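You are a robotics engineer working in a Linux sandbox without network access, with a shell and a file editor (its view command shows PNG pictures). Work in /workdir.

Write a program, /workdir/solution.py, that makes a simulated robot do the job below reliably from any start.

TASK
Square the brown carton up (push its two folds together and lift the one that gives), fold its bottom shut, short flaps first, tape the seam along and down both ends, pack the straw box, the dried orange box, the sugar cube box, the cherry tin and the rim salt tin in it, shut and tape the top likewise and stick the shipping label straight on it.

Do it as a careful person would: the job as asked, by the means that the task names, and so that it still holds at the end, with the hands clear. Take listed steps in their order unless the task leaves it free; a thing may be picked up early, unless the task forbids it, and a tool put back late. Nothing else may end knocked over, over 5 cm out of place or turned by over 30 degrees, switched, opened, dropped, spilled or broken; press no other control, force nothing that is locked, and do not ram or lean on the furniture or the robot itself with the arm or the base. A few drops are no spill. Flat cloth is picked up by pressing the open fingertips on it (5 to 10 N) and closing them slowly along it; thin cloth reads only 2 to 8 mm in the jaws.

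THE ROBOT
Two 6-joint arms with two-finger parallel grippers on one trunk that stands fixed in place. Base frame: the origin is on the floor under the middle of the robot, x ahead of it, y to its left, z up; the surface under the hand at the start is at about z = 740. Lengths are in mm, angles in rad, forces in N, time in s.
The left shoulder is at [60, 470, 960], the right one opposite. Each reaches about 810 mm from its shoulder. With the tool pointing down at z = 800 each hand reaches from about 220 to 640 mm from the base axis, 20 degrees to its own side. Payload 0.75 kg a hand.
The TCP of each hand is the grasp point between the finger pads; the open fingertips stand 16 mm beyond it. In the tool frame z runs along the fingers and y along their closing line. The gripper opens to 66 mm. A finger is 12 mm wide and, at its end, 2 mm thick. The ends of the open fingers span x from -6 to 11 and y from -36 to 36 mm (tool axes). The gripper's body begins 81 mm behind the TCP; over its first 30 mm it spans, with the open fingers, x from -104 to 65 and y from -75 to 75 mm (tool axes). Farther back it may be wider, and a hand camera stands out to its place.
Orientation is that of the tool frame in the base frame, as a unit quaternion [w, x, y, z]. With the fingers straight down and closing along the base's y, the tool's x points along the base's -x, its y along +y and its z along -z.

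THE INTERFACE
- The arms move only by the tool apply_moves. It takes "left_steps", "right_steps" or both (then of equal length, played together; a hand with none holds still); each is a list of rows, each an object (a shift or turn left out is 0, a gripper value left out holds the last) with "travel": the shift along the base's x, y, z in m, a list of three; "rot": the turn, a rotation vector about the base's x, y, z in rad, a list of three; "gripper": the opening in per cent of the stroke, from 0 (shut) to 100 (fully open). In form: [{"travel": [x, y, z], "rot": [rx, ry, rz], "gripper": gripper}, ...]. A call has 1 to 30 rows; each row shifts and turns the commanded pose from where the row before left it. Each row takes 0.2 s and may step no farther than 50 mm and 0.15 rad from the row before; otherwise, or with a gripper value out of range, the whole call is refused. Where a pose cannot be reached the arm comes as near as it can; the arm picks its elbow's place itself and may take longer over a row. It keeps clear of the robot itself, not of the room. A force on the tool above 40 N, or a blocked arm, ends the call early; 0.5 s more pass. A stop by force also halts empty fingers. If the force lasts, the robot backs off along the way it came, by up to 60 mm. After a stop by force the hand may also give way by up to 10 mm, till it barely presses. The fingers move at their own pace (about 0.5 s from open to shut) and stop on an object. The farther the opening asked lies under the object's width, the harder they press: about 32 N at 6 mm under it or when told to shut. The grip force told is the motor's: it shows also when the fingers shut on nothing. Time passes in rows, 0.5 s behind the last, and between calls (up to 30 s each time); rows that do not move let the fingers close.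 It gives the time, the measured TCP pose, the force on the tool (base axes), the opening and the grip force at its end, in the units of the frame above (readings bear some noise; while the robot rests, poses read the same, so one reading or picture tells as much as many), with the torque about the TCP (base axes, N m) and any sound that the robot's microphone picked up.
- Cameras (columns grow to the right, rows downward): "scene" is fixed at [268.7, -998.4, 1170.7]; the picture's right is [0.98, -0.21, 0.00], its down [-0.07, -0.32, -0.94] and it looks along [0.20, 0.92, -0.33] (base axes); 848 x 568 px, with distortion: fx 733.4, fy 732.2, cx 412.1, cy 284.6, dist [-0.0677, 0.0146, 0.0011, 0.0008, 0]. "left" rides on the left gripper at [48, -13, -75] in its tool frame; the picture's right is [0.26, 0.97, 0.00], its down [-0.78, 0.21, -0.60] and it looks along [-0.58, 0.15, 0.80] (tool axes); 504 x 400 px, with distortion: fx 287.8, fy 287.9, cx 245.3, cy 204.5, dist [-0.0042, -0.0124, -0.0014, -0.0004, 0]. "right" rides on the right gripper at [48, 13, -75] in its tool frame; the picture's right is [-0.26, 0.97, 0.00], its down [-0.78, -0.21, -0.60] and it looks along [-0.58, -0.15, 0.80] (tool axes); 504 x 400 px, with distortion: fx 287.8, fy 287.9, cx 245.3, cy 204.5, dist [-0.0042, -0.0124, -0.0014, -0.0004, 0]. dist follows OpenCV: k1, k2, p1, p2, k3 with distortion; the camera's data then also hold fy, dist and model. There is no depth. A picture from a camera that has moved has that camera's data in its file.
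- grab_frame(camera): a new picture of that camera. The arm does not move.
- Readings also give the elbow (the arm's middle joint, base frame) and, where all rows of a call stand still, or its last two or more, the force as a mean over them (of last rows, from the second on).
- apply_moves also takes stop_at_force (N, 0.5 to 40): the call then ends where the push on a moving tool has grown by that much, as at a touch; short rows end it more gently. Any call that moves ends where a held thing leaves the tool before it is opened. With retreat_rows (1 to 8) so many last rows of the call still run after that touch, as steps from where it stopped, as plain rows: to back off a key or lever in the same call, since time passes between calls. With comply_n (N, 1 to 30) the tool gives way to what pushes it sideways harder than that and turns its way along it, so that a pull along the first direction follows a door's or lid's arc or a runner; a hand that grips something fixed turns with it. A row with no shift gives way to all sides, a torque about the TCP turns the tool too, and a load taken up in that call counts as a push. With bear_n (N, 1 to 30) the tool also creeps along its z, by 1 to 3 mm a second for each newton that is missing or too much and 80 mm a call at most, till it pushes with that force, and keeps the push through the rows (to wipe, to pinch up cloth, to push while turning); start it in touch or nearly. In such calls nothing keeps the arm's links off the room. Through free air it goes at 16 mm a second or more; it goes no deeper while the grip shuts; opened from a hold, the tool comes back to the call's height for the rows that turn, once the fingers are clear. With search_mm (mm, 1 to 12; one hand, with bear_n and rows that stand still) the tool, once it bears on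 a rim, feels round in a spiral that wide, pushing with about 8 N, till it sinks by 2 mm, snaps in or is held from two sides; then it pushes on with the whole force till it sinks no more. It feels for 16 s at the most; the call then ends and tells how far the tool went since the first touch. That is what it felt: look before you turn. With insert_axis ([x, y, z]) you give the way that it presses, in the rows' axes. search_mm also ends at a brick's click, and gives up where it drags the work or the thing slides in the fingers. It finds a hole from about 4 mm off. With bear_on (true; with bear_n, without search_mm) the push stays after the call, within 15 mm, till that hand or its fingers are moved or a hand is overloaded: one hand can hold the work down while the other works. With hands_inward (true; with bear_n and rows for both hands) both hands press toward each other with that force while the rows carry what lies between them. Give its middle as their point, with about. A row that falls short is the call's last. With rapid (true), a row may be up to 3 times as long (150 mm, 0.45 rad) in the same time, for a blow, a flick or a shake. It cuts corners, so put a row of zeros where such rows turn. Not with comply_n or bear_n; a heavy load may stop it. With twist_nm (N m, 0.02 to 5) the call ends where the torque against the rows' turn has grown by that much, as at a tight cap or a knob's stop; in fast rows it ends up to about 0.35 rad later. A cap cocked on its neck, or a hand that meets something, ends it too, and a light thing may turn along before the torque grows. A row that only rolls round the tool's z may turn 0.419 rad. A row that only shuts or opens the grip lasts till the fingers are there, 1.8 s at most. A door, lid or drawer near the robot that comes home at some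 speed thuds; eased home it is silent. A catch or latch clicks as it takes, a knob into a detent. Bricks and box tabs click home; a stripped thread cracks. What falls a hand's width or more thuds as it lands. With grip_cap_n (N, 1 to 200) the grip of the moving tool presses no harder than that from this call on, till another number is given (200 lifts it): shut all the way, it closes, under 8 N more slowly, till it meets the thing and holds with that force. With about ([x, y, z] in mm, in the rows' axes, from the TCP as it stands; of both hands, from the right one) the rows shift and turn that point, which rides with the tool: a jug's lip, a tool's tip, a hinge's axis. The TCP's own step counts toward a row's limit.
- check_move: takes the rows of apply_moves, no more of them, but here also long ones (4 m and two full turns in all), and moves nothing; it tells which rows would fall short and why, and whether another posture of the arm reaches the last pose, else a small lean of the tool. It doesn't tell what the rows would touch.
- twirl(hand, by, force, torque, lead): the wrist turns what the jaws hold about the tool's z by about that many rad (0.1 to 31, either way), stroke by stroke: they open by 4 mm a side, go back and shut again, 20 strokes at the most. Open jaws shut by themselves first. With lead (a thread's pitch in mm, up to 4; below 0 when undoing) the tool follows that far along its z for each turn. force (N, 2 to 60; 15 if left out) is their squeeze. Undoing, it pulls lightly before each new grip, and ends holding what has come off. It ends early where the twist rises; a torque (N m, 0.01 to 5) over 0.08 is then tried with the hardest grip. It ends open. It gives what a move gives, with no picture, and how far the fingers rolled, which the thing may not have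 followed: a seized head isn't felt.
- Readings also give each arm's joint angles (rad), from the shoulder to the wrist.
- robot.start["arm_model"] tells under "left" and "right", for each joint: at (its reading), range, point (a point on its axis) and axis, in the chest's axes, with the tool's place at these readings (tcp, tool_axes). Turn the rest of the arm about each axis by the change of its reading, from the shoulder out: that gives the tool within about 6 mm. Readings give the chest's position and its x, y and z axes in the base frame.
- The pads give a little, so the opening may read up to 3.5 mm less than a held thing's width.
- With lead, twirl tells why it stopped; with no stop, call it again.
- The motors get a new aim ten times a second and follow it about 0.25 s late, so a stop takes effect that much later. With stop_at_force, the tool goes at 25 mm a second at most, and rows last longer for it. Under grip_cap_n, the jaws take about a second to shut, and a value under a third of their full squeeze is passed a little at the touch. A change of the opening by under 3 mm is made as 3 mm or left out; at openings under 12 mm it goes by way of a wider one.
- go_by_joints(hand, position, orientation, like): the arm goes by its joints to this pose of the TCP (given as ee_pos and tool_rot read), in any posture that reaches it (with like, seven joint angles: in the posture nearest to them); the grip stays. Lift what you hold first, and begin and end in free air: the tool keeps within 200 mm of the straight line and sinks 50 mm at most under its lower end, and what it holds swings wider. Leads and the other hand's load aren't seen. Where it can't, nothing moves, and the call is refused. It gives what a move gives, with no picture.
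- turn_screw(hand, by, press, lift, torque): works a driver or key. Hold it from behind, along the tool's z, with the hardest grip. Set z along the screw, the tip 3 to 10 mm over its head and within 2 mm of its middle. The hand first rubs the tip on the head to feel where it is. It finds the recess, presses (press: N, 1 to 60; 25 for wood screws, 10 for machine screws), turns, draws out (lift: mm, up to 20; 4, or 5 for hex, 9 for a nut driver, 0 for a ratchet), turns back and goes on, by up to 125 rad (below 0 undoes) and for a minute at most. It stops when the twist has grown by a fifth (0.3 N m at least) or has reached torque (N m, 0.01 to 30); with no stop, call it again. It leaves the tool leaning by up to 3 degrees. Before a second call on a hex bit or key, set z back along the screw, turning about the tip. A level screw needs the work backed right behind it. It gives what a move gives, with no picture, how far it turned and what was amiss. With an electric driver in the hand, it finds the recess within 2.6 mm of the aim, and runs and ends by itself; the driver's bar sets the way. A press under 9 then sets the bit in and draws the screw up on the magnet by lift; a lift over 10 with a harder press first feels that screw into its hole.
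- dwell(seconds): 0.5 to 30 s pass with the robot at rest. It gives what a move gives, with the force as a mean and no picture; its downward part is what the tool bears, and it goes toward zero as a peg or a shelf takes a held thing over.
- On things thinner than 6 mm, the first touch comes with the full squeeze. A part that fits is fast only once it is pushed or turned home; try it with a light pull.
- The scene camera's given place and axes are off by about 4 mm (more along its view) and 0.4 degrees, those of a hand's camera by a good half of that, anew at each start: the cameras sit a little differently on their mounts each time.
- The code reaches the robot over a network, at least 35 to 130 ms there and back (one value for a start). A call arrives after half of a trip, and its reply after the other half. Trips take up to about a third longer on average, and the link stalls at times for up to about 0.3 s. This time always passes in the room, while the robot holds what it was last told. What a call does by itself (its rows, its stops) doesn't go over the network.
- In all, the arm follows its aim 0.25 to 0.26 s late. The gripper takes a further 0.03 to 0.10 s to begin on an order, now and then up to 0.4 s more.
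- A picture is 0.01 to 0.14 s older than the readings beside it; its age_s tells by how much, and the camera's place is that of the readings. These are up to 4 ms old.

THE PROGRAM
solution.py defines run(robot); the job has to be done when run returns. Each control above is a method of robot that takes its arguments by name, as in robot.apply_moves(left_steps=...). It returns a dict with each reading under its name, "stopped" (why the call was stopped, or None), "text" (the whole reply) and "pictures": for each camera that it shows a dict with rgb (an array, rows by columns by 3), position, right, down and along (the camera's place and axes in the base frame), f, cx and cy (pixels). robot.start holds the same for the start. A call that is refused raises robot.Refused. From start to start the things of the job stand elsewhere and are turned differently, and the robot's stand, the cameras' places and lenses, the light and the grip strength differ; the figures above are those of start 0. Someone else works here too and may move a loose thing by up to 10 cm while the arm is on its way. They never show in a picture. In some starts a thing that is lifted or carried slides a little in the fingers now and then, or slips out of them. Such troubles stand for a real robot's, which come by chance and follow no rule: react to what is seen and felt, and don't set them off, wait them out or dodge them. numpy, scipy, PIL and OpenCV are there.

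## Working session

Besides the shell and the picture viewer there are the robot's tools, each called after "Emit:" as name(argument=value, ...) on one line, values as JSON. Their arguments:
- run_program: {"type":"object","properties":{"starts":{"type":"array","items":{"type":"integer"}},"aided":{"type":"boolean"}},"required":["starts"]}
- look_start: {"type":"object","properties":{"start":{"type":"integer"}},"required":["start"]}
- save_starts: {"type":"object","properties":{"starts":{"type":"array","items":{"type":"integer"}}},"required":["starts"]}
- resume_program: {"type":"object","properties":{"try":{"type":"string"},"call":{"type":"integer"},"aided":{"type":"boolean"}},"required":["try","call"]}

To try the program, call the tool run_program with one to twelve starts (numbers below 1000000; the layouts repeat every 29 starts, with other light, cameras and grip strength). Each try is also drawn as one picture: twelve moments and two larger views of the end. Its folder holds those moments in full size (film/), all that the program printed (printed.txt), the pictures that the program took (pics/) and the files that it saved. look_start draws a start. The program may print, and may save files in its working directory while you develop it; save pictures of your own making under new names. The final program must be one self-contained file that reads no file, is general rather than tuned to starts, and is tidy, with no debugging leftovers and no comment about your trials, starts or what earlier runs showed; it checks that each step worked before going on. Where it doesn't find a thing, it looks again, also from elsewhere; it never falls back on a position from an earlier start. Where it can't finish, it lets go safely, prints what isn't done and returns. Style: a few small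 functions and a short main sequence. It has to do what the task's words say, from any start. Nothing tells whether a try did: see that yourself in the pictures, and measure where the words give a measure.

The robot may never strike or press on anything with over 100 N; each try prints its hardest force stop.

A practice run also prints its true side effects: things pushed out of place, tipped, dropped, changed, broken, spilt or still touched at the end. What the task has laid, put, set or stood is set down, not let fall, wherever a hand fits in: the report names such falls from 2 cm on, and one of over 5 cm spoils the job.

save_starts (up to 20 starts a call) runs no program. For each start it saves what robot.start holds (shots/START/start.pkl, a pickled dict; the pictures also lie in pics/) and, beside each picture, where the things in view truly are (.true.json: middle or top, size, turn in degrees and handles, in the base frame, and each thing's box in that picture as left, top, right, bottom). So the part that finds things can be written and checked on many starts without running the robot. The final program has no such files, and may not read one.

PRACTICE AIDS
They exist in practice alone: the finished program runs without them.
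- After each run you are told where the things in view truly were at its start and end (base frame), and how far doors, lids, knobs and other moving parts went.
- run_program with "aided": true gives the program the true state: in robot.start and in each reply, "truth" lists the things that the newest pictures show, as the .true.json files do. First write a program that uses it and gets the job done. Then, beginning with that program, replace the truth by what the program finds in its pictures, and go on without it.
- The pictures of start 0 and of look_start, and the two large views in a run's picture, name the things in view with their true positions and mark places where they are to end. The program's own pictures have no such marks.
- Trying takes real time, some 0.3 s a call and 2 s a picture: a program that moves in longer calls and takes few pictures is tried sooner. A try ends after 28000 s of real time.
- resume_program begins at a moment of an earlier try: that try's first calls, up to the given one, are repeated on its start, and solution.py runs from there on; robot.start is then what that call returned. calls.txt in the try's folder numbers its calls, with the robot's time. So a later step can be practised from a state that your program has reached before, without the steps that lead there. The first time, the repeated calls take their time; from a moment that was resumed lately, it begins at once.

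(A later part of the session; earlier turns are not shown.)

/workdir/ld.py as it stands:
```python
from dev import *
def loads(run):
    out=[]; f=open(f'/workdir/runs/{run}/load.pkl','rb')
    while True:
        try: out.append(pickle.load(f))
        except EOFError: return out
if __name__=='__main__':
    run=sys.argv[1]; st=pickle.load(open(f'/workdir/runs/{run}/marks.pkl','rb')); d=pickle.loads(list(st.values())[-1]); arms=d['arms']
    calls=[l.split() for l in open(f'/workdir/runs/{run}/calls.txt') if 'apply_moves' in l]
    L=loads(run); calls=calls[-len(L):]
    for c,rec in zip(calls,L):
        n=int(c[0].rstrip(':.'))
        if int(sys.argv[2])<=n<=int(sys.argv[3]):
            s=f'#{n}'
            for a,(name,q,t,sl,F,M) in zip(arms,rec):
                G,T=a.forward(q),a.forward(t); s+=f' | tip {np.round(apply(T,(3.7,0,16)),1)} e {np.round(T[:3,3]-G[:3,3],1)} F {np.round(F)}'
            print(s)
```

Emit:
run_program(starts=[0,2,9,11,12,24], aided=true)

```text
start 0: the program ran to its end; ended at 339 s after 182 calls; force stops 3, the hardest at 46 N; side effects: none; picture: runs/091_start0/film.png
truly, at the start (base frame, mm): brown carton middle [475.0, 35.0, 742.0], turned -90.0 degrees; straw box middle [310.0, 156.0, 753.0], turned -89.0 degrees; brown carton inside top [430.0, 35.0, 828.0], turned -90.0 degrees; dried orange box middle [402.0, 339.0, 757.0], turned -90.0 degrees; sugar cube box middle [507.0, 465.0, 755.0], turned -127.0 degrees; cherry tin middle [587.0, 300.0, 760.0], turned 159.0 degrees; rim salt tin middle [646.0, 207.0, 754.0], turned -94.0 degrees; shipping label middle [565.0, -505.0, 815.0], turned -90.0 degrees; brown carton left bottom flap middle [385.0, 70.0, 749.0], turned to 0.0 degrees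 (shut 90.0, open 0.0); brown carton left wall middle [475.0, 70.0, 749.0], turned to 2.0 degrees (shut 90.0, open 0.0); brown carton front bottom flap middle [381.0, 35.0, 742.0], turned to 0.0 degrees (shut 90.0, open 0.0); brown carton back bottom flap middle [381.0, -135.0, 752.0], turned to 0.0 degrees (shut 90.0, open 0.0); brown carton right bottom flap middle [385.0, -170.0, 745.0], turned to -0.0 degrees (shut 90.0, open 0.0); brown carton left top flap middle [565.0, 70.0, 749.0], turned to 0.0 degrees (shut 90.0, open 0.0); brown carton back wall middle [475.0, -135.0, 752.0], turned to 178.0 degrees (shut 90.0, open 0.0); brown carton front top flap middle [569.0, 35.0, 742.0], turned to 0.0 degrees (shut 90.0, open 0.0)
truly, at the end (base frame, mm): brown carton middle [474.0, -171.0, 742.0], turned -86.0 degrees; shipping label middle [565.0, -505.0, 815.0], turned -90.0 degrees; brown carton left wall middle [465.0, -51.0, 829.0], turned to 89.0 degrees (shut 90.0, open 0.0); brown carton right wall middle [484.0, -294.0, 829.0], turned to 89.0 degrees (shut 90.0, open 0.0); brown carton left bottom flap middle [375.0, -58.0, 829.0], turned to -0.0 degrees (shut 90.0, open 0.0); brown carton left top flap middle [555.0, -44.0, 829.0], turned to -0.0 degrees (shut 90.0, open 0.0); brown carton right bottom flap middle [394.0, -301.0, 828.0], turned to 0.0 degrees (shut 90.0, open 0.0); brown carton right top flap middle [574.0, -287.0, 828.0], turned to 0.0 degrees (shut 90.0, open 0.0); red tape gun middle [514.0, -363.0, 769.0], turned 5.0 degrees; brown carton back wall middle [474.0, -174.0, 915.0], turned to 91.0 degrees (shut 90.0, open 0.0); brown carton back bottom flap middle [381.0, -181.0, 915.0], turned to 0.0 degrees (shut 90.0, open 0.0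); brown carton back top flap middle [568.0, -167.0, 915.0], turned to 0.0 degrees (shut 90.0, open 0.0); brown carton front bottom flap middle [381.0, -179.0, 742.0], turned to 0.2 degrees (shut 90.0, open 0.0); brown carton front top flap middle [568.0, -164.0, 742.0], turned to 0.2 degrees (shut 90.0, open 0.0); label feeder middle [591.0, -505.0, 777.0], turned -90.0 degrees; leaflet middle [869.0, -50.0, 873.0], turned -90.0 degrees
truly, parts that move: brown carton left bottom flap turns from 90 (shut) to 0 (open) degrees: 0 at the start, 0 to 0 on the way, -0 at the end; brown carton left wall turns from 90 (shut) to 0 (open) degrees: 2 at the start, 2 to 135 on the way, 89 at the end; brown carton front bottom flap turns from 90 (shut) to 0 (open) degrees: 0 at the start, 0 to 0.2 on the way, 0.2 at the end; brown carton back bottom flap turns from 90 (shut) to 0 (open) degrees: 0 at the start, 0 to 0 on the way, 0 at the end; brown carton right bottom flap turns from 90 (shut) to 0 (open) degrees: -0 at the start, -0 to -0 on the way, 0 at the end; brown carton left top flap turns from 90 (shut) to 0 (open) degrees: 0 at the start, 0 to 0 on the way, -0 at the end; brown carton back wall turns from 90 (shut) to 0 (open) degrees: 178 at the start, 45 to 178 on the way, 91 at the end; brown carton front top flap turns from 90 (shut) to 0 (open) degrees: 0 at the start, 0 to 0.2 on the way, 0.2 at the end
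476.0, 41.0, 742.0] -90.0 0 in [431.0, 40.0, 829.0] -90.0 lw=9.2 rw=9.2
apart -0.1
#129 25 front [476.0, 42.0, 742.0] -89.0 0 in [431.0, 41.0, 829.0] -89.0 lw=21.9 rw=21.9
apart 4.1
#130 35 front [476.0, 43.0, 742.0] -89.0 0 in [431.0, 42.0, 829.0] -89.0 lw=31.7 rw=31.7
#130  l p[463 175 759] e[-0.5  1.9 -3.4] er[0.4 0.  0.1] F[ 8  6 -7] w0.0 q[0.5 0.7 1.6 0.6 0.7 1.6]
#130  r p[ 491 -210  862] e[ 7.9 -4.4  8.4] er[-0.  -2.   0.5] F[  8 -11   4] w65.9 q[ 0.4  0.4  1.8  0.6  0.6 -2.4]
apart 6.2
#131 45 front [480.0, 35.0, 742.0] -90.0 0 in [435.0, 35.0, 829.0] -90.0 lw=38.2 rw=38.2
#132 85 front [480.0, -67.0, 744.0] -90.0 1 in [436.0, -69.0, 831.0] -90.0 lw=85.2 rw=85.2
#135 105 front [480.0, -68.0, 742.0] -90.0 0 in [436.0, -68.0, 828.0] -90.0 lw=105.5 rw=105.5
#137 135 front [487.0, -100.0, 742.0] -89.0 0 in [443.0, -101.0, 828.0] -89.0 lw=135.0 rw=135.0
  locate 0.98 []
#143 located [ 477.9 -168.4  828.5] 4.3 sq 93.0 [] m 0.98 | #143  front [475.0, -171.0, 742.0] -86.0 0 in [430.0, -175.0, 828.0] -86.0 lw=93.7 rw=93.7
== mark square at call 143
#144 above =
#148 near =
  #150 >> ['stopped in row 4 (right hand): the force on the tool passed its limit at 40 N (the readings are from after the stop); the commanded pose is now the measured one']
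Trying again, as a move was cut short (stopped in row 4 (right hand): the force on the tool passed its limit at 40 N (the readings are from after the stop); the commanded pose is now the measured one).
  locate 0.92 []
#160 located [ 477.9 -173.6  828.6] 5.0 sq 88.9 [] m 0.92 | #160  front [474.0, -171.0, 742.0] -86.0 0 in [430.0, -175.0, 828.0] -86.0 lw=89.0 rw=89.0
#161 above =
  #165 >> ['stopped in row 1 (right hand): the force on the tool passed its limit at 40 N (the readings are from after the stop); the commanded pose is now the measured one']
Trying again, as a move was cut short (stopped in row 1 (right hand): the force on the tool passed its limit at 40 N (the readings are from after the stop); the commanded pose is now the measured one).
  locate 0.91 []
#175 located [ 477.8 -173.7  828.6] 5.0 sq 88.9 [] m 0.91 | #175  =
#176 above =
#180 near =
  #181 >> ['stopped in row 2 (right hand): the force on the tool passed its limit at 46 N (the readings are from after the stop); the commanded pose is now the measured one']
FAILED a move was cut short (stopped in row 2 (right hand): the force on the tool passed its limit at 46 N (the readings are from after the stop); the commanded pose is now the measured one)

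start 2: the program ran to its end; ended at 290 s after 152 calls; force stops 3, the hardest at 48 N; side effects: kit label is still touched; picture: runs/091_start2/film.png
truly, at the start (base frame, mm): brown carton middle [475.0, 85.0, 742.0], turned -90.0 degrees; straw box middle [340.0, 437.0, 753.0], turned 76.0 degrees; brown carton inside top [430.0, 85.0, 828.0], turned -90.0 degrees; dried orange box middle [640.0, 332.0, 757.0], turned -175.0 degrees; sugar cube box middle [659.0, 132.0, 755.0], turned 44.0 degrees; cherry tin middle [532.0, 462.0, 760.0], turned 172.0 degrees; rim salt tin middle [610.0, 467.0, 754.0], turned -16.0 degrees; shipping label middle [565.0, -455.0, 815.0], turned -90.0 degrees; brown carton back bottom flap middle [381.0, -85.0, 752.0], turned to 0.0 degrees (shut 90.0, open 0.0); brown carton right bottom flap middle [385.0, -120.0, 745.0], turned to -0.0 degrees (shut 90.0, open 0.0); brown carton front bottom flap middle [381.0, 85.0, 742.0], turned to 0.0 degrees (shut 90.0, open 0.0); brown carton back wall middle [475.0, -85.0, 752.0], turned to 178.0 degrees (shut 90.0, open 0.0); brown carton left bottom flap middle [385.0, 120.0, 749.0], turned to 0.0 degrees (shut 90.0, open 0.0); brown carton left wall middle [475.0, 120.0, 749.0], turned to 2.0 degrees (shut 90.0, open 0.0); brown carton right wall middle [475.0, -120.0, 745.0], turned to 2.0 degrees (shut 90.0, open 0.0); brown carton left top flap middle [565.0, 120.0, 749.0], turned to 0.0 degrees (shut 90.0, open 0.0)
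truly, at the end (base frame, mm): straw box middle [340.0, 437.0, 753.0], turned 76.0 degrees; dried orange box middle [640.0, 332.0, 757.0], turned -175.0 degrees; rim salt tin middle [610.0, 467.0, 754.0], turned -16.0 degrees; shipping label middle [565.0, -455.0, 815.0], turned -90.0 degrees; brown carton left wall middle [470.0, -3.0, 828.0], turned to 93.2 degrees (shut 90.0, open 0.0); brown carton right wall middle [479.0, -246.0, 829.0], turned to 93.2 degrees (shut 90.0, open 0.0); brown carton left bottom flap middle [380.0, -6.0, 828.0], turned to -0.0 degrees (shut 90.0, open 0.0); brown carton left top flap middle [560.0, 1.0, 828.0], turned to -0.0 degrees (shut 90.0, open 0.0); brown carton right top flap middle [569.0, -242.0, 828.0], turned to 0.6 degrees (shut 90.0, open 0.0); brown carton right bottom flap middle [389.0, -249.0, 828.0], turned to 0.0 degrees (shut 90.0, open 0.0); red tape gun middle [514.0, -314.0, 769.0], turned 4.0 degrees; brown carton back wall middle [474.0, -120.0, 915.0], turned to 86.8 degrees (shut 90.0, open 0.0); brown carton back bottom flap middle [381.0, -123.0, 915.0], turned to 0.0 degrees (shut 90.0, open 0.0); brown carton back top flap middle [568.0, -116.0, 915.0], turned to 0.0 degrees (shut 90.0, open 0.0); brown carton front bottom flap middle [381.0, -132.0, 742.0], turned to 0.1 degrees (shut 90.0, open 0.0); brown carton front top flap middle [569.0, -126.0, 742.0], turned to 0.2 degrees (shut 90.0, open 0.0)
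truly, parts that move: brown carton back bottom flap turns from 90 (shut) to 0 (open) degrees: 0 at the start, 0 to 0 on the way, 0 at the end; brown carton right bottom flap turns from 90 (shut) to 0 (open) degrees: -0 at the start, -0 to -0 on the way, 0 at the end; brown carton front bottom flap turns from 90 (shut) to 0 (open) degrees: 0 at the start, 0 to 0.1 on the way, 0.1 at the end; brown carton back wall turns from 90 (shut) to 0 (open) degrees: 178 at the start, 45 to 178 on the way, 86.8 at the end; brown carton left bottom flap turns from 90 (shut) to 0 (open) degrees: 0 at the start, 0 to 0 on the way, -0 at the end; brown carton left wall turns from 90 (shut) to 0 (open) degrees: 2 at the start, 2 to 135 on the way, 93.2 at the end; brown carton right wall turns from 90 (shut) to 0 (open) degrees: 2 at the start, 2 to 135 on the way, 93.2 at the end; brown carton left top flap turns from 90 (shut) to 0 (open) degrees: 0 at the start, 0 to 0 on the way, -0 at the end
03 10 front [482.0, 90.0, 742.0] -91.0 0 in [438.0, 90.0, 829.0] -91.0 lw=9.4 rw=9.4
apart 3.0
#104 25 front [482.0, 92.0, 742.0] -90.0 0 in [438.0, 92.0, 829.0] -90.0 lw=23.3 rw=23.3
apart 6.1
#105 35 front [481.0, 93.0, 742.0] -89.0 0 in [437.0, 92.0, 829.0] -89.0 lw=33.1 rw=33.1
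#105  l p[464 224 755] e[-0.4  3.1 -3.4] er[0.3 0.  0.1] F[ 9  8 -9] w0.0 q[0.4 0.7 1.7 0.6 0.7 1.5]
#105  r p[ 486 -163  864] e[ 8.6 -4.8 10.3] er[-0.4 -1.9  0.8] F[  7 -10   5] w66.0 q[ 0.5  0.5  1.7  0.5  0.6 -2.2]
apart 7.7
#106 45 front [485.0, 76.0, 744.0] -90.0 1 in [440.0, 75.0, 830.0] -90.0 lw=39.9 rw=39.9
#107 85 front [484.0, -66.0, 744.0] -91.0 1 in [439.0, -67.0, 831.0] -91.0 lw=86.0 rw=86.0
#110 105 front [484.0, -67.0, 742.0] -90.0 0 in [439.0, -67.0, 828.0] -90.0 lw=105.9 rw=105.9
#112 135 front [488.0, -100.0, 742.0] -90.0 0 in [444.0, -100.0, 828.0] -90.0 lw=135.0 rw=135.0
  locate 0.83 []
#118 located [ 473.2 -124.9  828.3] 1.3 sq 95.0 [] m 0.83 | #118  front [475.0, -129.0, 742.0] -88.0 0 in [430.0, -131.0, 828.0] -88.0 lw=95.1 rw=95.1
== mark square at call 118
#119 above =
#123 near =
  #124 >> ['stopped in row 2 (right hand): the force on the tool passed its limit at 48 N (the readings are from after the stop); the commanded pose is now the measured one']
Trying again, as a move was cut short (stopped in row 2 (right hand): the force on the tool passed its limit at 48 N (the readings are from after the stop); the commanded pose is now the measured one).
  locate 0.88 []
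#134 located [ 473.5 -128.   828.5] 1.3 sq 93.2 [] m 0.88 | #134  front [475.0, -129.0, 742.0] -88.0 0 in [430.0, -131.0, 828.0] -88.0 lw=93.2 rw=93.2
#135 above =
  #138 >> ['stopped in row 1 (right hand): the force on the tool passed its limit at 40 N (the readings are from after the stop); the commanded pose is now the measured one']
Trying again, as a move was cut short (stopped in row 1 (right hand): the force on the tool passed its limit at 40 N (the readings are from after the stop); the commanded pose is now the measured one).
  locate 0.95 []
#148 located [ 473.8 -127.7  828.5] 1.3 sq 93.4 [] m 0.95 | #148  =
#149 above =
  #151 >> ['stopped in row 1 (right hand): the force on the tool passed its limit at 40 N (the readings are from after the stop); the commanded pose is now the measured one']
FAILED a move was cut short (stopped in row 1 (right hand): the force on the tool passed its limit at 40 N (the readings are from after the stop); the commanded pose is now the measured one)

start 9: the program ran to its end; ended at 389 s after 221 calls; force stops 3, the hardest at 40 N; side effects: none; picture: runs/091_start9/film.png
truly, at the start (base frame, mm): brown carton middle [525.0, 185.0, 742.0], turned -90.0 degrees; straw box middle [383.0, 546.0, 753.0], turned -90.0 degrees; brown carton inside top [480.0, 185.0, 828.0], turned -90.0 degrees; dried orange box middle [704.0, 212.0, 757.0], turned -92.0 degrees; sugar cube box middle [499.0, 435.0, 755.0], turned 97.0 degrees; cherry tin middle [638.0, 438.0, 760.0], turned 84.0 degrees; rim salt tin middle [607.0, 576.0, 754.0], turned 12.0 degrees; shipping label middle [615.0, -355.0, 815.0], turned -90.0 degrees; brown carton back bottom flap middle [431.0, 15.0, 752.0], turned to 0.0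 degrees (shut 90.0, open 0.0); brown carton right bottom flap middle [435.0, -20.0, 745.0], turned to -0.0 degrees (shut 90.0, open 0.0); brown carton front bottom flap middle [431.0, 185.0, 742.0], turned to 0.0 degrees (shut 90.0, open 0.0); brown carton back wall middle [525.0, 15.0, 752.0], turned to 178.0 degrees (shut 90.0, open 0.0); brown carton left bottom flap middle [435.0, 220.0, 749.0], turned to 0.0 degrees (shut 90.0, open 0.0); brown carton left wall middle [525.0, 220.0, 749.0], turned to 2.0 degrees (shut 90.0, open 0.0); brown carton back top flap middle [619.0, 15.0, 752.0], turned to 0.0 degrees (shut 90.0, open 0.0); red tape gun middle [564.0, -213.0, 769.0], turned 5.0 degrees
truly, at the end (base frame, mm): brown carton middle [519.0, -30.0, 742.0], turned -85.0 degrees; straw box middle [383.0, 546.0, 753.0], turned -90.0 degrees; dried orange box middle [407.0, 417.0, 757.0], turned 47.0 degrees; sugar cube box middle [499.0, 435.0, 755.0], turned 97.0 degrees; cherry tin middle [638.0, 438.0, 760.0], turned 84.0 degrees; rim salt tin middle [607.0, 576.0, 754.0], turned 12.0 degrees; shipping label middle [615.0, -354.0, 815.0], turned -90.0 degrees; brown carton left wall middle [508.0, 89.0, 829.0], turned to 88.5 degrees (shut 90.0, open 0.0); brown carton right wall middle [531.0, -153.0, 829.0], turned to 88.5 degrees (shut 90.0, open 0.0); brown carton left bottom flap middle [419.0, 81.0, 829.0], turned to 0.0 degrees (shut 90.0, open 0.0); brown carton right bottom flap middle [441.0, -162.0, 828.0], turned to -0.0 degrees (shut 90.0, open 0.0); brown carton right top flap middle [620.0, -145.0, 828.0], turned to 0.0 degrees (shut 90.0, open 0.0); brown carton left top flap middle [598.0, 98.0, 829.0], turned to 0.0 degrees (shut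 90.0, open 0.0); red tape gun middle [564.0, -213.0, 769.0], turned 5.0 degrees; brown carton back wall middle [520.0, -34.0, 915.0], turned to 91.5 degrees (shut 90.0, open 0.0); brown carton back bottom flap middle [426.0, -43.0, 915.0], turned to 0.0 degrees (shut 90.0, open 0.0)
truly, parts that move: brown carton back bottom flap turns from 90 (shut) to 0 (open) degrees: 0 at the start, 0 to 0 on the way, 0 at the end; brown carton right bottom flap turns from 90 (shut) to 0 (open) degrees: -0 at the start, -0 to -0 on the way, -0 at the end; brown carton front bottom flap turns from 90 (shut) to 0 (open) degrees: 0 at the start, 0 to 0.3 on the way, 0.3 at the end; brown carton back wall turns from 90 (shut) to 0 (open) degrees: 178 at the start, 45 to 178 on the way, 91.5 at the end; brown carton left bottom flap turns from 90 (shut) to 0 (open) degrees: 0 at the start, 0 to 0 on the way, 0 at the end; brown carton left wall turns from 90 (shut) to 0 (open) degrees: 2 at the start, 2 to 135 on the way, 88.5 at the end; brown carton back top flap turns from 90 (shut) to 0 (open) degrees: 0 at the start, 0 to 0 on the way, 0 at the end; brown carton left top flap turns from 90 (shut) to 0 (open) degrees: 0 at the start, 0 to 0 on the way, 0 at the end
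-90.0 2 in [483.0, 189.0, 833.0] -90.0 lw=10.3
apart -0.1
#167 25 front [528.0, 194.0, 746.0] -89.0 2 in [483.0, 190.0, 833.0] -89.0 lw=25.3
apart 2.6
#168 35 front [527.0, 194.0, 746.0] -89.0 2 in [483.0, 190.0, 833.0] -89.0 lw=35.5
#168  l p[492 326 757] e[-1.2  0.3 -3.3] er[ 0.1 -0.1  0.1] F[ 7  9 -7] w0.0 q[0.1 0.7 1.7 0.6 0.8 1.3]
#168  r p[519 -56 868] e[ 7.8 -3.9 14.6] er[ 0.3 -2.   0.4] F[ 9 -6  5] w66.0 q[ 0.7  0.7  1.2  0.3  0.8 -1.8]
apart 4.2
#169 45 front [532.0, 177.0, 747.0] -90.0 3 in [487.0, 173.0, 834.0] -90.0 lw=40.1
#170 85 front [529.0, 27.0, 748.0] -90.0 3 in [484.0, 24.0, 834.0] -90.0 lw=86.1
#173 105 front [529.0, 27.0, 742.0] -90.0 0 in [485.0, 27.0, 828.0] -90.0 lw=103.7
#175 135 front [533.0, -7.0, 742.0] -89.0 0 in [489.0, -7.0, 828.0] -89.0 lw=135.0
  locate 0.89 []
#181 located [515.  -24.4 828.2] 5.2 sq 95.2 [] m 0.89 | #181  front [520.0, -31.0, 742.0] -85.0 0 in [475.0, -35.0, 828.0] -85.0 lw=95.2 rw=95.2
== mark square at call 181
#182 above =
#186 near =
  #188 >> ['stopped in row 3 (right hand): the force on the tool passed its limit at 40 N (the readings are from after the stop); the commanded pose is now the measured one']
Trying again, as a move was cut short (stopped in row 3 (right hand): the force on the tool passed its limit at 40 N (the readings are from after the stop); the commanded pose is now the measured one).
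  locate 0.93 []
#198 located [515.7 -30.3 828.6] 5.3 sq 91.0 [] m 0.93 | #198  front [519.0, -31.0, 742.0] -85.0 0 in [475.0, -35.0, 828.0] -85.0 lw=91.0 rw=91.0
#199 above =
#203 near =
  #204 >> ['stopped in row 2 (right hand): the force on the tool passed its limit at 40 N (the readings are from after the stop); the commanded pose is now the measured one']
Trying again, as a move was cut short (stopped in row 2 (right hand): the force on the tool passed its limit at 40 N (the readings are from after the stop); the commanded pose is now the measured one).
  locate 0.88 []
#214 located [515.8 -32.5 828.6] 5.3 sq 89.5 [] m 0.88 | #214  front [519.0, -30.0, 742.0] -85.0 0 in [475.0, -34.0, 828.0] -85.0 lw=89.4 rw=89.4
#215 above =
#219 near =
  #220 >> ['stopped in row 2 (right hand): the force on the tool passed its limit at 40 N (the readings are from after the stop); the commanded pose is now the measured one']
FAILED a move was cut short (stopped in row 2 (right hand): the force on the tool passed its limit at 40 N (the readings are from after the stop); the commanded pose is now the measured one)

start 11: the program ran to its end; ended at 315 s after 165 calls; force stops 0; side effects: none; picture: runs/091_start11/film.png
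truly, at the start (base frame, mm): straw box middle [314.0, 294.0, 753.0], turned 51.0 degrees; brown carton inside top [317.0, -9.0, 828.0], turned -63.0 degrees; dried orange box middle [441.0, 288.0, 757.0], turned -171.0 degrees; sugar cube box middle [576.0, 175.0, 755.0], turned 166.0 degrees; cherry tin middle [422.0, 422.0, 760.0], turned -68.0 degrees; rim salt tin middle [553.0, 364.0, 754.0], turned -127.0 degrees; shipping label middle [564.0, -554.0, 815.0], turned -58.0 degrees; brown carton back bottom flap middle [350.0, -183.0, 752.0], turned to 0.0 degrees (shut 90.0, open 0.0); brown carton back wall middle [433.0, -140.0, 752.0], turned to 178.0 degrees (shut 90.0, open 0.0); brown carton front bottom flap middle [273.0, -31.0, 742.0], turned to 0.0 degrees (shut 90.0, open 0.0); brown carton left bottom flap middle [261.0, 2.0, 749.0], turned to 0.0 degrees (shut 90.0, open 0.0); brown carton left wall middle [341.0, 43.0, 749.0], turned to 2.0 degrees (shut 90.0, open 0.0); brown carton right bottom flap middle [369.0, -212.0, 745.0], turned to -0.0 degrees (shut 90.0, open 0.0); brown carton back top flap middle [517.0, -98.0, 752.0], turned to 0.0 degrees (shut 90.0, open 0.0); brown carton front top flap middle [441.0, 54.0, 742.0], turned to 0.0 degrees (shut 90.0, open 0.0); brown carton left top flap middle [421.0, 83.0, 749.0], turned to 0.0 degrees (shut 90.0, open 0.0)
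truly, at the end (base frame, mm): brown carton middle [325.0, -40.0, 847.0], turned -63.0 degrees; sugar cube box middle [482.0, 195.0, 755.0], turned 119.0 degrees; cherry tin middle [422.0, 422.0, 760.0], turned -68.0 degrees; shipping label middle [564.0, -554.0, 815.0], turned -58.0 degrees; brown carton left top flap middle [418.0, -25.0, 956.0], turned to -1.0 degrees (shut 90.0, open 0.0); brown carton left wall middle [338.0, -65.0, 955.0], turned to 60.7 degrees (shut 90.0, open 0.0); brown carton back wall middle [404.0, -195.0, 849.0], turned to 119.3 degrees (shut 90.0, open 0.0); brown carton back bottom flap middle [320.0, -237.0, 849.0], turned to 0.0 degrees (shut 90.0, open 0.0); brown carton front top flap middle [409.0, 1.0, 848.0], turned to 1.2 degrees (shut 90.0, open 0.0); brown carton back top flap middle [487.0, -151.0, 849.0], turned to 1.5 degrees (shut 90.0, open 0.0); brown carton left bottom flap middle [258.0, -106.0, 955.0], turned to -0.0 degrees (shut 90.0, open 0.0); red tape gun middle [467.0, -353.0, 769.0], turned -15.0 degrees; brown carton right wall middle [391.0, -170.0, 742.0], turned to 60.7 degrees (shut 90.0, open 0.0); brown carton front bottom flap middle [242.0, -84.0, 848.0], turned to 0.9 degrees (shut 90.0, open 0.0); brown carton right bottom flap middle [311.0, -211.0, 742.0], turned to 0.4 degrees (shut 90.0, open 0.0); brown carton right top flap middle [471.0, -129.0, 743.0], turned to 1.1 degrees (shut 90.0, open 0.0)
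truly, parts that move: brown carton back bottom flap turns from 90 (shut) to 0 (open) degrees: 0 at the start, 0 to 0 on the way, 0 at the end; brown carton back wall turns from 90 (shut) to 0 (open) degrees: 178 at the start, 45 to 178 on the way, 119.3 at the end; brown carton front bottom flap turns from 90 (shut) to 0 (open) degrees: 0 at the start, 0 to 0.9 on the way, 0.9 at the end; brown carton left bottom flap turns from 90 (shut) to 0 (open) degrees: 0 at the start, 0 to 0 on the way, -0 at the end; brown carton left wall turns from 90 (shut) to 0 (open) degrees: 2 at the start, 2 to 135 on the way, 60.7 at the end; brown carton right bottom flap turns from 90 (shut) to 0 (open) degrees: -0 at the start, -0 to 0.4 on the way, 0.4 at the end; brown carton back top flap turns from 90 (shut) to 0 (open) degrees: 0 at the start, 0 to 2.4 on the way, 1.5 at the end; brown carton front top flap turns from 90 (shut) to 0 (open) degrees: 0 at the start, 0 to 4.1 on the way, 1.2 at the end
[ 0.4  0.8  1.4  0.5  1.  -2.8]
#103 down -1.1000000000000005 front [355.0, 14.0, 742.0] -63.0 0 in [315.0, -6.0, 829.0] -63.0 lw=2.0
#103  l p[311 147 758] e[ 3.1 -1.2  3.9] er[-0.4 -0.4  0.1] F[-4  7 12] w0.0 q[0.8 0.5 2.1 1.  0.3 1.6]
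#103  r p[ 514 -211  772] e[ 2.7 -4.8 -0.9] er[-0.1 -0.2 -0.5] F[ 6 -2  4] w66.1 q[ 0.4  0.8  1.4  0.5  0.9 -2.8]
#104 pressed front [355.0, 14.0, 742.0] -63.0 0 in [316.0, -6.0, 829.0] -63.0 lw=2.0
#104  l p[312 146 758] e[ 4.1 -1.8  4.3] er[-0.4 -0.8 -0.6] F[-15  23  12] w0.0 q[0.8 0.5 2.1 1.  0.3 1.5]
#104  r p[ 513 -211  771] e[ 2.1 -5.3 -1.7] er[-0.3 -0.6  0.5] F[  9 -17   7] w66.1 q[ 0.4  0.8  1.4  0.5  0.9 -2.8]
apart 2.2
#105 10 front [356.0, 14.0, 742.0] -63.0 0 in [316.0, -7.0, 829.0] -63.0 lw=9.2
apart 2.0
#106 25 front [356.0, 14.0, 742.0] -63.0 0 in [317.0, -7.0, 829.0] -63.0 lw=23.6
apart 5.9
#107 35 front [357.0, 14.0, 743.0] -62.0 0 in [317.0, -7.0, 829.0] -62.0 lw=34.0
#107  l p[312 146 759] e[ 3.6 -1.8 -1.8] er[-0.3 -0.1 -0. ] F[-1  5 -8] w0.0 q[0.8 0.5 2.1 0.9 0.3 1.6]
#107  r p[ 504 -188  864] e[ 8.3 -7.4 10.4] er[-0.2 -1.9  0.4] F[15 -9  4] w66.1 q[ 0.4  0.6  1.5  0.6  1.  -2.8]
apart 7.2
#108 45 front [361.0, 3.0, 742.0] -62.0 0 in [322.0, -19.0, 829.0] -62.0 lw=40.2
#109 85 front [414.0, -98.0, 744.0] -61.0 1 in [376.0, -120.0, 831.0] -61.0 lw=85.0
#112 105 front [412.0, -100.0, 743.0] -62.0 2 in [375.0, -120.0, 831.0] -62.0 lw=105.9
#114 135 front [414.0, -99.0, 743.0] -64.0 1 in [375.0, -118.0, 830.0] -64.0 fT=1 lw=135.0
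  locate 0.87 []
#120 located [410.6 -89.3 828.5] 26.7 sq 92.8 [] m 0.87 | #120  front [412.0, -99.0, 742.0] -64.0 0 in [372.0, -118.0, 828.0] -64.0 lw=92.5 rw=92.5
== mark square at call 120
#122 above =
#126 near =
#128 grip front [412.0, -97.0, 742.0] -64.0 0 in [371.0, -116.0, 828.0] -64.0 lw=90.1 rw=90.1
#129 lifted front [411.0, -96.0, 830.0] -64.0 1 in [371.0, -114.0, 917.0] -64.0 lw=89.5 rw=89.5
#130 turned front [328.0, 23.0, 845.0] -73.0 51 in [366.0, 36.0, 934.0] -73.0 lw=57.0 rw=57.0
#131 down front [293.0, -1.0, 801.0] -53.0 29 in [295.0, 1.0, 899.0] -53.0 kT=2 fT=4 lT=-1 rw=55.6
#133 free front [325.0, -40.0, 847.0] -63.0 61 in [320.0, -128.0, 890.0] -63.0 kT=2 fT=1 lT=-1 lw=60.7
Trying again, as a move was cut short (it found no way there; nothing moved).
  locate 0.36 []
  locate 0.28 []
  locate 0.28 []
Trying again, as the carton was not found where it should be.
  locate 0.32 []
  locate 0.28 []
  locate 0.27 []
FAILED the carton was not found where it should be

start 12: the program ran to its end; ended at 922 s after 554 calls; force stops 0; side effects: none; picture: runs/091_start12/film.png
truly, at the start (base frame, mm): brown carton middle [483.0, -50.0, 742.0], turned -105.0 degrees; straw box middle [305.0, 193.0, 753.0], turned -84.0 degrees; brown carton inside top [440.0, -38.0, 828.0], turned -105.0 degrees; dried orange box middle [647.0, 266.0, 757.0], turned 161.0 degrees; sugar cube box middle [479.0, 191.0, 755.0], turned 87.0 degrees; cherry tin middle [421.0, 322.0, 760.0], turned 55.0 degrees; rim salt tin middle [537.0, 365.0, 754.0], turned -148.0 degrees; shipping label middle [386.0, -570.0, 815.0], turned -115.0 degrees; brown carton front bottom flap middle [392.0, -26.0, 742.0], turned to 0.0 degrees (shut 90.0, open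 0.0); brown carton back bottom flap middle [349.0, -190.0, 752.0], turned to 0.0 degrees (shut 90.0, open 0.0); brown carton left bottom flap middle [405.0, 7.0, 749.0], turned to 0.0 degrees (shut 90.0, open 0.0); brown carton right bottom flap middle [344.0, -225.0, 745.0], turned to -0.0 degrees (shut 90.0, open 0.0); brown carton back wall middle [440.0, -214.0, 752.0], turned to 178.0 degrees (shut 90.0, open 0.0); brown carton left wall middle [492.0, -16.0, 749.0], turned to 2.0 degrees (shut 90.0, open 0.0); brown carton front top flap middle [574.0, -74.0, 742.0], turned to 0.0 degrees (shut 90.0, open 0.0); brown carton left top flap middle [579.0, -39.0, 749.0], turned to 0.0 degrees (shut 90.0, open 0.0)
truly, at the end (base frame, mm): brown carton middle [403.0, -59.0, 792.0], turned 174.0 degrees; straw box middle [451.0, 61.0, 760.0], turned -5.0 degrees; brown carton inside top [412.0, 27.0, 748.0], turned 174.0 degrees; dried orange box middle [471.0, -15.0, 764.0], turned 174.0 degrees; sugar cube box middle [392.0, -7.0, 761.0], turned -5.0 degrees; cherry tin middle [319.0, -3.0, 767.0], turned -155.0 degrees; rim salt tin middle [351.0, 74.0, 761.0], turned 1.0 degrees; shipping label middle [386.0, -570.0, 815.0], turned -115.0 degrees; brown carton front top flap middle [403.0, -58.0, 886.0], turned to 0.9 degrees (shut 90.0, open 0.0); brown carton right top flap middle [288.0, 40.0, 882.0], turned to 0.0 degrees (shut 90.0, open 0.0); brown carton back top flap middle [415.0, 114.0, 886.0], turned to 0.5 degrees (shut 90.0, open 0.0); brown carton left top flap middle [531.0, 15.0, 882.0], turned to -1.3 degrees (shut 90.0, open 0.0); brown carton right wall middle [288.0, 40.0, 792.0], turned to 87.8 degrees (shut 90.0, open 0.0); brown carton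 back wall middle [415.0, 114.0, 792.0], turned to 92.2 degrees (shut 90.0, open 0.0); brown carton right bottom flap middle [331.0, 37.0, 745.0], turned to 89.8 degrees (shut 90.0, open 0.0); brown carton front bottom flap middle [408.0, -16.0, 742.0], turned to 90.1 degrees (shut 90.0, open 0.0)
truly, parts that move: brown carton front bottom flap turns from 90 (shut) to 0 (open) degrees: 0 at the start, -0.7 to 90.3 on the way, 90.1 at the end; brown carton back bottom flap turns from 90 (shut) to 0 (open) degrees: 0 at the start, -0.3 to 90.3 on the way, 90.1 at the end; brown carton left bottom flap turns from 90 (shut) to 0 (open) degrees: 0 at the start, 0 to 126.3 on the way, 89.8 at the end; brown carton right bottom flap turns from 90 (shut) to 0 (open) degrees: -0 at the start, -0 to 128.1 on the way, 89.8 at the end; brown carton back wall turns from 90 (shut) to 0 (open) degrees: 178 at the start, 45 to 178 on the way, 92.2 at the end; brown carton left wall turns from 90 (shut) to 0 (open) degrees: 2 at the start, 2 to 135 on the way, 87.8 at the end; brown carton front top flap turns from 90 (shut) to 0 (open) degrees: 0 at the start, 0 to 4.1 on the way, 0.9 at the end; brown carton left top flap turns from 90 (shut) to 0 (open) degrees: 0 at the start, -1.3 to 0 on the way, -1.3 at the end
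 [-8.  7.  2.] held [475.3 189.4 754.7]
#344 sugar  lifted true [477.0, 192.0, 975.0] 86.0 tilt 0  w 45.1 e [-2.2 -2.8 -4.8] F [-0.  0. -6.] held [473.5 189.7 975.2]
#352 sugar  over true [395.0, -4.0, 813.0] -6.0 tilt 20  w 45.1 e [ 2.4 -0.5  1. ] F [ 3. -4.  0.]
#353 sugar  down true [389.0, 1.0, 769.0] -7.0 tilt 19  w 45.1 e [-3.4  3.6 -3.6] F [-8. 11.  2.]
#355 sugar  left true [389.0, -3.0, 761.0] -7.0 tilt 4  w 59.3 e [-0.5 -1.9  0.3] F [ 6. -9. -1.]
  inside sugar cube box 0.077
#361 cherry seen true [421.0, 322.0, 760.0] 55.0 tilt 0  est [416.9 322.1  24.1] score 0.69 m 0.74
#365 cherry gripped true [423.0, 321.0, 760.0] 55.0 tilt 0  w 51.1 e [1.3 0.2 0.7] F [-6.  5.  4.] held [418.3 322.2 760.7]
#367 cherry lifted true [422.0, 323.0, 978.0] 55.0 tilt 1  w 50.4 e [-1.5  1.2 -5.7] F [ 2. -0. -6.] held [415.3 323.3 979.2]
#373 cherry over true [319.0, 2.0, 818.0] -157.0 tilt 23  w 50.4 e [-0.6  1.  -0.2] F [-10.  12.   0.]
#374 cherry down true [320.0, 2.0, 778.0] -157.0 tilt 23  w 50.4 e [-0.4  0.9 -0.8] F [ 0. -1.  2.]
#376 cherry left true [319.0, -3.0, 767.0] -155.0 tilt 0  w 64.6 e [-2.  -0.6 -0.5] F [-0. -0. -5.]
  inside cherry tin 0.0
  inside cherry tin 0.046
#384 rim sa seen true [537.0, 365.0, 754.0] -148.0 tilt 0  est [532.  367.2   4.1] score 0.54 m 0.66
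#390 rim sa gripped true [538.0, 364.0, 754.0] -148.0 tilt 0  w 52.6 e [2.5 0.7 0. ] F [-11.   3.   3.] held [534.5 367.9 754. ]
#392 rim sa lifted true [536.0, 364.0, 975.0] -148.0 tilt 1  w 52.1 e [-1.4 -0.4 -3.2] F [ 1.  0. -6.] held [530.5 366.8 975.8]
#400 rim sa over true [352.0, 67.0, 816.0] 1.0 tilt 20  w 52.1 e [ 1.2 -2.1  1.7] F [-4.  3. -4.]
#401 rim sa down true [351.0, 71.0, 773.0] 2.0 tilt 20  w 52.1 e [-0.3  1.3 -1.1] F [-4.  7.  3.]
#403 rim sa left true [351.0, 74.0, 761.0] 1.0 tilt 0  w 66.0 e [ 1.2  2.4 -0.7] F [-10.  12.  -5.]
  inside rim salt tin 0.002
  inside rim salt tin 0.001
  inside rim salt tin 0.001
Trying again, as the rim salt tin is not in the carton.
  inside rim salt tin 0.001
  inside rim salt tin 0.0
  inside rim salt tin 0.001
Trying again, as the rim salt tin was not found.
  inside rim salt tin 0.002
  inside rim salt tin 0.0
  inside rim salt tin 0.001
Trying again, as the rim salt tin was not found.
  inside rim salt tin 0.003
  inside rim salt tin 0.0
  inside rim salt tin 0.001
Trying again, as the rim salt tin was not found.
  inside rim salt tin 0.003
  inside rim salt tin 0.0
  inside rim salt tin 0.001
FAILED the rim salt tin was not found

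start 24: the program ran to its end; ended at 312 s after 168 calls; force stops 4, the hardest at 40 N; side effects: kit label feed is still touched; picture: runs/091_start24/film.png
truly, at the start (base frame, mm): brown carton middle [393.0, 115.0, 742.0], turned -87.0 degrees; straw box middle [299.0, 346.0, 753.0], turned 110.0 degrees; brown carton inside top [349.0, 113.0, 828.0], turned -87.0 degrees; dried orange box middle [446.0, 407.0, 757.0], turned 95.0 degrees; sugar cube box middle [438.0, 298.0, 755.0], turned 8.0 degrees; cherry tin middle [335.0, 516.0, 760.0], turned 77.0 degrees; rim salt tin middle [480.0, 502.0, 754.0], turned -155.0 degrees; shipping label middle [411.0, -461.0, 815.0], turned -61.0 degrees; brown carton back bottom flap middle [307.0, -59.0, 752.0], turned to 0.0 degrees (shut 90.0, open 0.0); brown carton front bottom flap middle [299.0, 110.0, 742.0], turned to 0.0 degrees (shut 90.0, open 0.0); brown carton right bottom flap middle [312.0, -94.0, 745.0], turned to -0.0 degrees (shut 90.0, open 0.0); brown carton back wall middle [401.0, -55.0, 752.0], turned to 178.0 degrees (shut 90.0, open 0.0); brown carton left bottom flap middle [302.0, 146.0, 749.0], turned to 0.0 degrees (shut 90.0, open 0.0); brown carton right wall middle [402.0, -90.0, 745.0], turned to 2.0 degrees (shut 90.0, open 0.0); brown carton left wall middle [392.0, 150.0, 749.0], turned to 2.0 degrees (shut 90.0, open 0.0); brown carton back top flap middle [494.0, -51.0, 752.0], turned to 0.0 degrees (shut 90.0, open 0.0)
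truly, at the end (base frame, mm): brown carton middle [410.0, -81.0, 742.0], turned -90.0 degrees; straw box middle [299.0, 346.0, 753.0], turned 110.0 degrees; cherry tin middle [335.0, 516.0, 760.0], turned 77.0 degrees; shipping label middle [412.0, -461.0, 815.0], turned -62.0 degrees; brown carton left wall middle [410.0, 47.0, 828.0], turned to 93.6 degrees (shut 90.0, open 0.0); brown carton right wall middle [409.0, -197.0, 829.0], turned to 93.6 degrees (shut 90.0, open 0.0); brown carton left bottom flap middle [320.0, 47.0, 828.0], turned to -0.0 degrees (shut 90.0, open 0.0); brown carton left top flap middle [500.0, 46.0, 828.0], turned to -0.0 degrees (shut 90.0, open 0.0); brown carton right top flap middle [499.0, -197.0, 828.0], turned to -0.0 degrees (shut 90.0, open 0.0); brown carton right bottom flap middle [319.0, -197.0, 828.0], turned to -0.0 degrees (shut 90.0, open 0.0); red tape gun middle [432.0, -275.0, 769.0], turned 9.0 degrees; brown carton back wall middle [410.0, -70.0, 915.0], turned to 86.4 degrees (shut 90.0, open 0.0); brown carton back bottom flap middle [316.0, -70.0, 915.0], turned to 0.0 degrees (shut 90.0, open 0.0); brown carton back top flap middle [503.0, -70.0, 915.0], turned to 0.0 degrees (shut 90.0, open 0.0); brown carton front bottom flap middle [316.0, -80.0, 742.0], turned to 0.2 degrees (shut 90.0, open 0.0); label feeder middle [435.0, -448.0, 777.0], turned -62.0 degrees
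truly, parts that move: brown carton back bottom flap turns from 90 (shut) to 0 (open) degrees: 0 at the start, 0 to 0 on the way, 0 at the end; brown carton front bottom flap turns from 90 (shut) to 0 (open) degrees: 0 at the start, 0 to 0.2 on the way, 0.2 at the end; brown carton right bottom flap turns from 90 (shut) to 0 (open) degrees: -0 at the start, -0 to -0 on the way, -0 at the end; brown carton back wall turns from 90 (shut) to 0 (open) degrees: 178 at the start, 45 to 178 on the way, 86.4 at the end; brown carton left bottom flap turns from 90 (shut) to 0 (open) degrees: 0 at the start, 0 to 0 on the way, -0 at the end; brown carton right wall turns from 90 (shut) to 0 (open) degrees: 2 at the start, 2 to 135 on the way, 93.6 at the end; brown carton left wall turns from 90 (shut) to 0 (open) degrees: 2 at the start, 2 to 135 on the way, 93.6 at the end; brown carton back top flap turns from 90 (shut) to 0 (open) degrees: 0 at the start, 0 to 0 on the way, 0 at the end
 is now the measured one).
  locate 0.92 []
#122 located [406.5 -55.4 801.4] 2.2 sq 42.8 [] m 0.92 | #122  front [404.0, 6.0, 742.0] -88.0 0 in [359.0, 4.0, 828.0] -88.0 lw=43.1 rw=43.1
#128  l p[399 146 772] e[-0.3  0.2 -0.1] er[0.1 0.2 0.1] F[-1  0 -5] w0.0 q[0.6 0.6 1.8 0.7 0.5 1.7]
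#128  r p[ 432 -230  873] e[ 0.6 -0.4  0.5] er[-0.1  0.   0. ] F[ 2  2 -5] w66.0 q[ 0.4  0.3  2.   0.7  0.6 -2.6]
#129 down -3 front [404.0, 7.0, 742.0] -88.0 0 in [359.0, 5.0, 829.0] -88.0 lw=42.9 rw=42.9
#129  l p[401 147 760] e[2.4 1.2 0.4] er[ 0.1 -0.1  0.2] F[-7  5  5] w0.0 q[0.6 0.6 1.8 0.7 0.5 1.7]
#129  r p[ 431 -219  871] e[ 0.2 -1.3  0.9] er[ 0.  -0.4  0.3] F[-7 -4  2] w66.0 q[ 0.5  0.3  2.   0.7  0.6 -2.6]
#130 85 front [405.0, -85.0, 743.0] -86.0 0 in [360.0, -87.0, 829.0] -86.0 lw=87.3 rw=87.3
#133 105 front [409.0, -81.0, 743.0] -88.0 1 in [366.0, -82.0, 830.0] -88.0 lw=107.0 rw=107.0
#135 135 front [410.0, -81.0, 742.0] -90.0 0 in [366.0, -82.0, 829.0] -90.0 lw=135.0 rw=135.0
  locate 0.76 []
#141 located [410.1 -72.7 828.4] 0.3 sq 93.8 [] m 0.76 | #141  front [410.0, -81.0, 742.0] -90.0 0 in [365.0, -81.0, 828.0] -90.0 lw=93.6 rw=93.6
== mark square at call 141
#142 above =
  #143 >> ['stopped in row 8 (right hand): the force on the tool passed its limit at 40 N (the readings are from after the stop); the commanded pose is now the measured one']
Trying again, as a move was cut short (stopped in row 8 (right hand): the force on the tool passed its limit at 40 N (the readings are from after the stop); the commanded pose is now the measured one).
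  locate 0.75 []
#153 located [410.2 -73.2 828.4] 0.2 sq 93.7 [] m 0.75 | #153  =
#154 above =
  #155 >> ['stopped in row 8 (right hand): the force on the tool passed its limit at 40 N (the readings are from after the stop); the commanded pose is now the measured one']
Trying again, as a move was cut short (stopped in row 8 (right hand): the force on the tool passed its limit at 40 N (the readings are from after the stop); the commanded pose is now the measured one).
  locate 0.73 []
#165 located [410.1 -73.2 828.4] 0.3 sq 93.6 [] m 0.73 | #165  =
#166 above =
  #167 >> ['stopped in row 8 (right hand): the force on the tool passed its limit at 40 N (the readings are from after the stop); the commanded pose is now the measured one']
FAILED a move was cut short (stopped in row 8 (right hand): the force on the tool passed its limit at 40 N (the readings are from after the stop); the commanded pose is now the measured one)
```

```bash
cd /workdir; python3 ld.py 091_start0 146 151; python3 ld.py 091_start9 186 189; for r in 084_start0 087_start6 087_start19 090_start11; do grep -h -E "^#[0-9]+ (85|105|135) |located" runs/$r/printed.txt | sed -n 2,5p | cut -c1-150; done; python3 - <<'E'
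import cv2,glob,numpy as np
ims=[cv2.imread(sorted(glob.glob(f'runs/091_start{s}/p_*scene.png'))[-1])[120:568,150:800] for s in(0,9,2,24)]
im=np.vstack([np.hstack(ims[:2]),np.hstack(ims[2:])]); cv2.imwrite('v/m.png',np.clip(255*(im/255.)**.7,0,255).astype(np.uint8))
E
```

```text
#146 | tip [462.4 -35.6 876.2] e [ 1.3 -1.   0. ] F [-7.  7.  4.] | tip [ 485.5 -306.9  884.2] e [ 4.  -3.7  8.1] F [-6. -8. 20.]
#147 | tip [460.7 -35.6 872.8] e [-0.5 -1.  -3.3] F [ 8. -6. -6.] | tip [ 485.2 -307.   882.7] e [ 3.7 -3.9  6.7] F [ -6. -10.  28.]
#148 | tip [460.4 -34.8 873.8] e [-0.7 -0.3 -2.2] F [ 7. -6. -7.] | tip [ 485.  -307.   882.6] e [ 3.5 -3.8  6.6] F [ -8. -12.  34.]
#149 | tip [460.2 -45.7 877.7] e [-1.6 -1.2  1.5] F [-7.  8.  4.] | tip [ 488.9 -304.4  882.3] e [  7.7 -11.2   6.3] F [ -2. -17.  26.]
#150 | tip [457.1 -50.4 880.3] e [-4.5 -5.8  4.1] F [-1. -0.  1.] | tip [ 487.9 -301.4  882.2] e [ 6.8 -8.2  6.2] F [-1.  2.  4.]
#151 | tip [457.1 -50.4 880.3] e [0. 0. 0.] F [-1. -2.  1.] | tip [ 487.9 -301.4  882.2] e [ 0. -0. -0.] F [-1.  1.  3.]
#186 | tip [496.4 110.3 875.9] e [0.3 1.1 0. ] F [-7.  3.  3.] | tip [ 526.7 -161.9  884.9] e [ 5.8 -2.9  9. ] F [  7. -11.  26.]
#187 | tip [496.2 100.  874.7] e [-0.8  0.8 -1.1] F [-8.  5.  4.] | tip [ 529.9 -160.8  884.9] e [  9.7 -11.7   9. ] F [-13. -21.  31.]
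#188 | tip [495.7  97.6 876. ] e [-1.3 -1.6  0.1] F [ 2. -1. -0.] | tip [ 530.5 -161.2  886.1] e [ 10.3 -12.1  10.2] F [-2.  0. -0.]
#189 | tip [495.7  97.6 876. ] e [0. 0. 0.] F [ 2. -2. -1.] | tip [ 530.8 -161.2  886.4] e [0.2 0.1 0.3] F [-2.  1.  1.]
#108 105 front [479.0, -64.0, 742.0] -93.0 0 in [434.0, -62.0, 829.0] -93.0 lw=104.4 rw=104.4
#111 135 front [477.0, -70.0, 742.0] -95.0 0 in [433.0, -66.0, 828.0] -95.0 lw=135.0 rw=135.0
#117 located [481.9 -65.6 828.6] -4.7 sq 93.4 [] m 0.82 | #117  =
#132 located [420.5 -30.2 877. ] 4.0 sq 91.6 [ 2. -2.  0. -2.] m 0.89 | #132  =
#91 85 front [412.0, -96.0, 744.0] -78.0 1 in [369.0, -107.0, 831.0] -78.0 lw=88.1
#94 105 front [412.0, -93.0, 742.0] -79.0 0 in [368.0, -102.0, 829.0] -79.0 lw=106.6
#96 135 front [412.0, -94.0, 742.0] -79.0 0 in [368.0, -102.0, 829.0] -79.0 fT=1 lw=135.0
#102 located [414.9 -84.8 828.4] 10.6 sq 93.7 [] m 0.83 | #102  front [412.0, -92.0, 742.0] -80.0 0 in [368.0, -100.0, 828.0] -80.0 lw=93.6 rw=93.6
#110 85 front [379.0, -88.0, 744.0] -91.0 1 in [335.0, -88.0, 831.0] -91.0 lw=88.0 rw=88.0
#113 105 front [381.0, -88.0, 742.0] -91.0 0 in [336.0, -87.0, 828.0] -91.0 lw=108.2 rw=108.2
#115 135 front [382.0, -84.0, 742.0] -92.0 0 in [338.0, -82.0, 828.0] -92.0 fT=1 lw=135.0 rw=135.0
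#121 located [384.8 -75.8 828.4] -3.2 sq 93.6 [] m 0.78 | #121  front [381.0, -84.0, 742.0] -93.0 0 in [337.0, -81.0, 828.0] -93.0 lw=93.6 rw=93.6
#101 located [396.9 -52.7 746.1] 25.7 sq 1.7 [] m 0.85 | #101  front [363.0, 19.0, 742.0] -65.0 0 in [322.0, 0.0, 828.0] -65.0 lw=2.0
#126 located [398.  -45.8 746.2] 23.5 sq 1.8 [] m 0.89 | #126  front [367.0, 27.0, 742.0] -67.0 0 in [326.0, 10.0, 828.0] -67.0 lw=2.0
#143 85 front [418.0, -89.0, 744.0] -66.0 1 in [378.0, -108.0, 831.0] -66.0 lw=87.9
#146 105 front [419.0, -88.0, 742.0] -67.0 1 in [379.0, -105.0, 830.0] -67.0 lw=106.5
```

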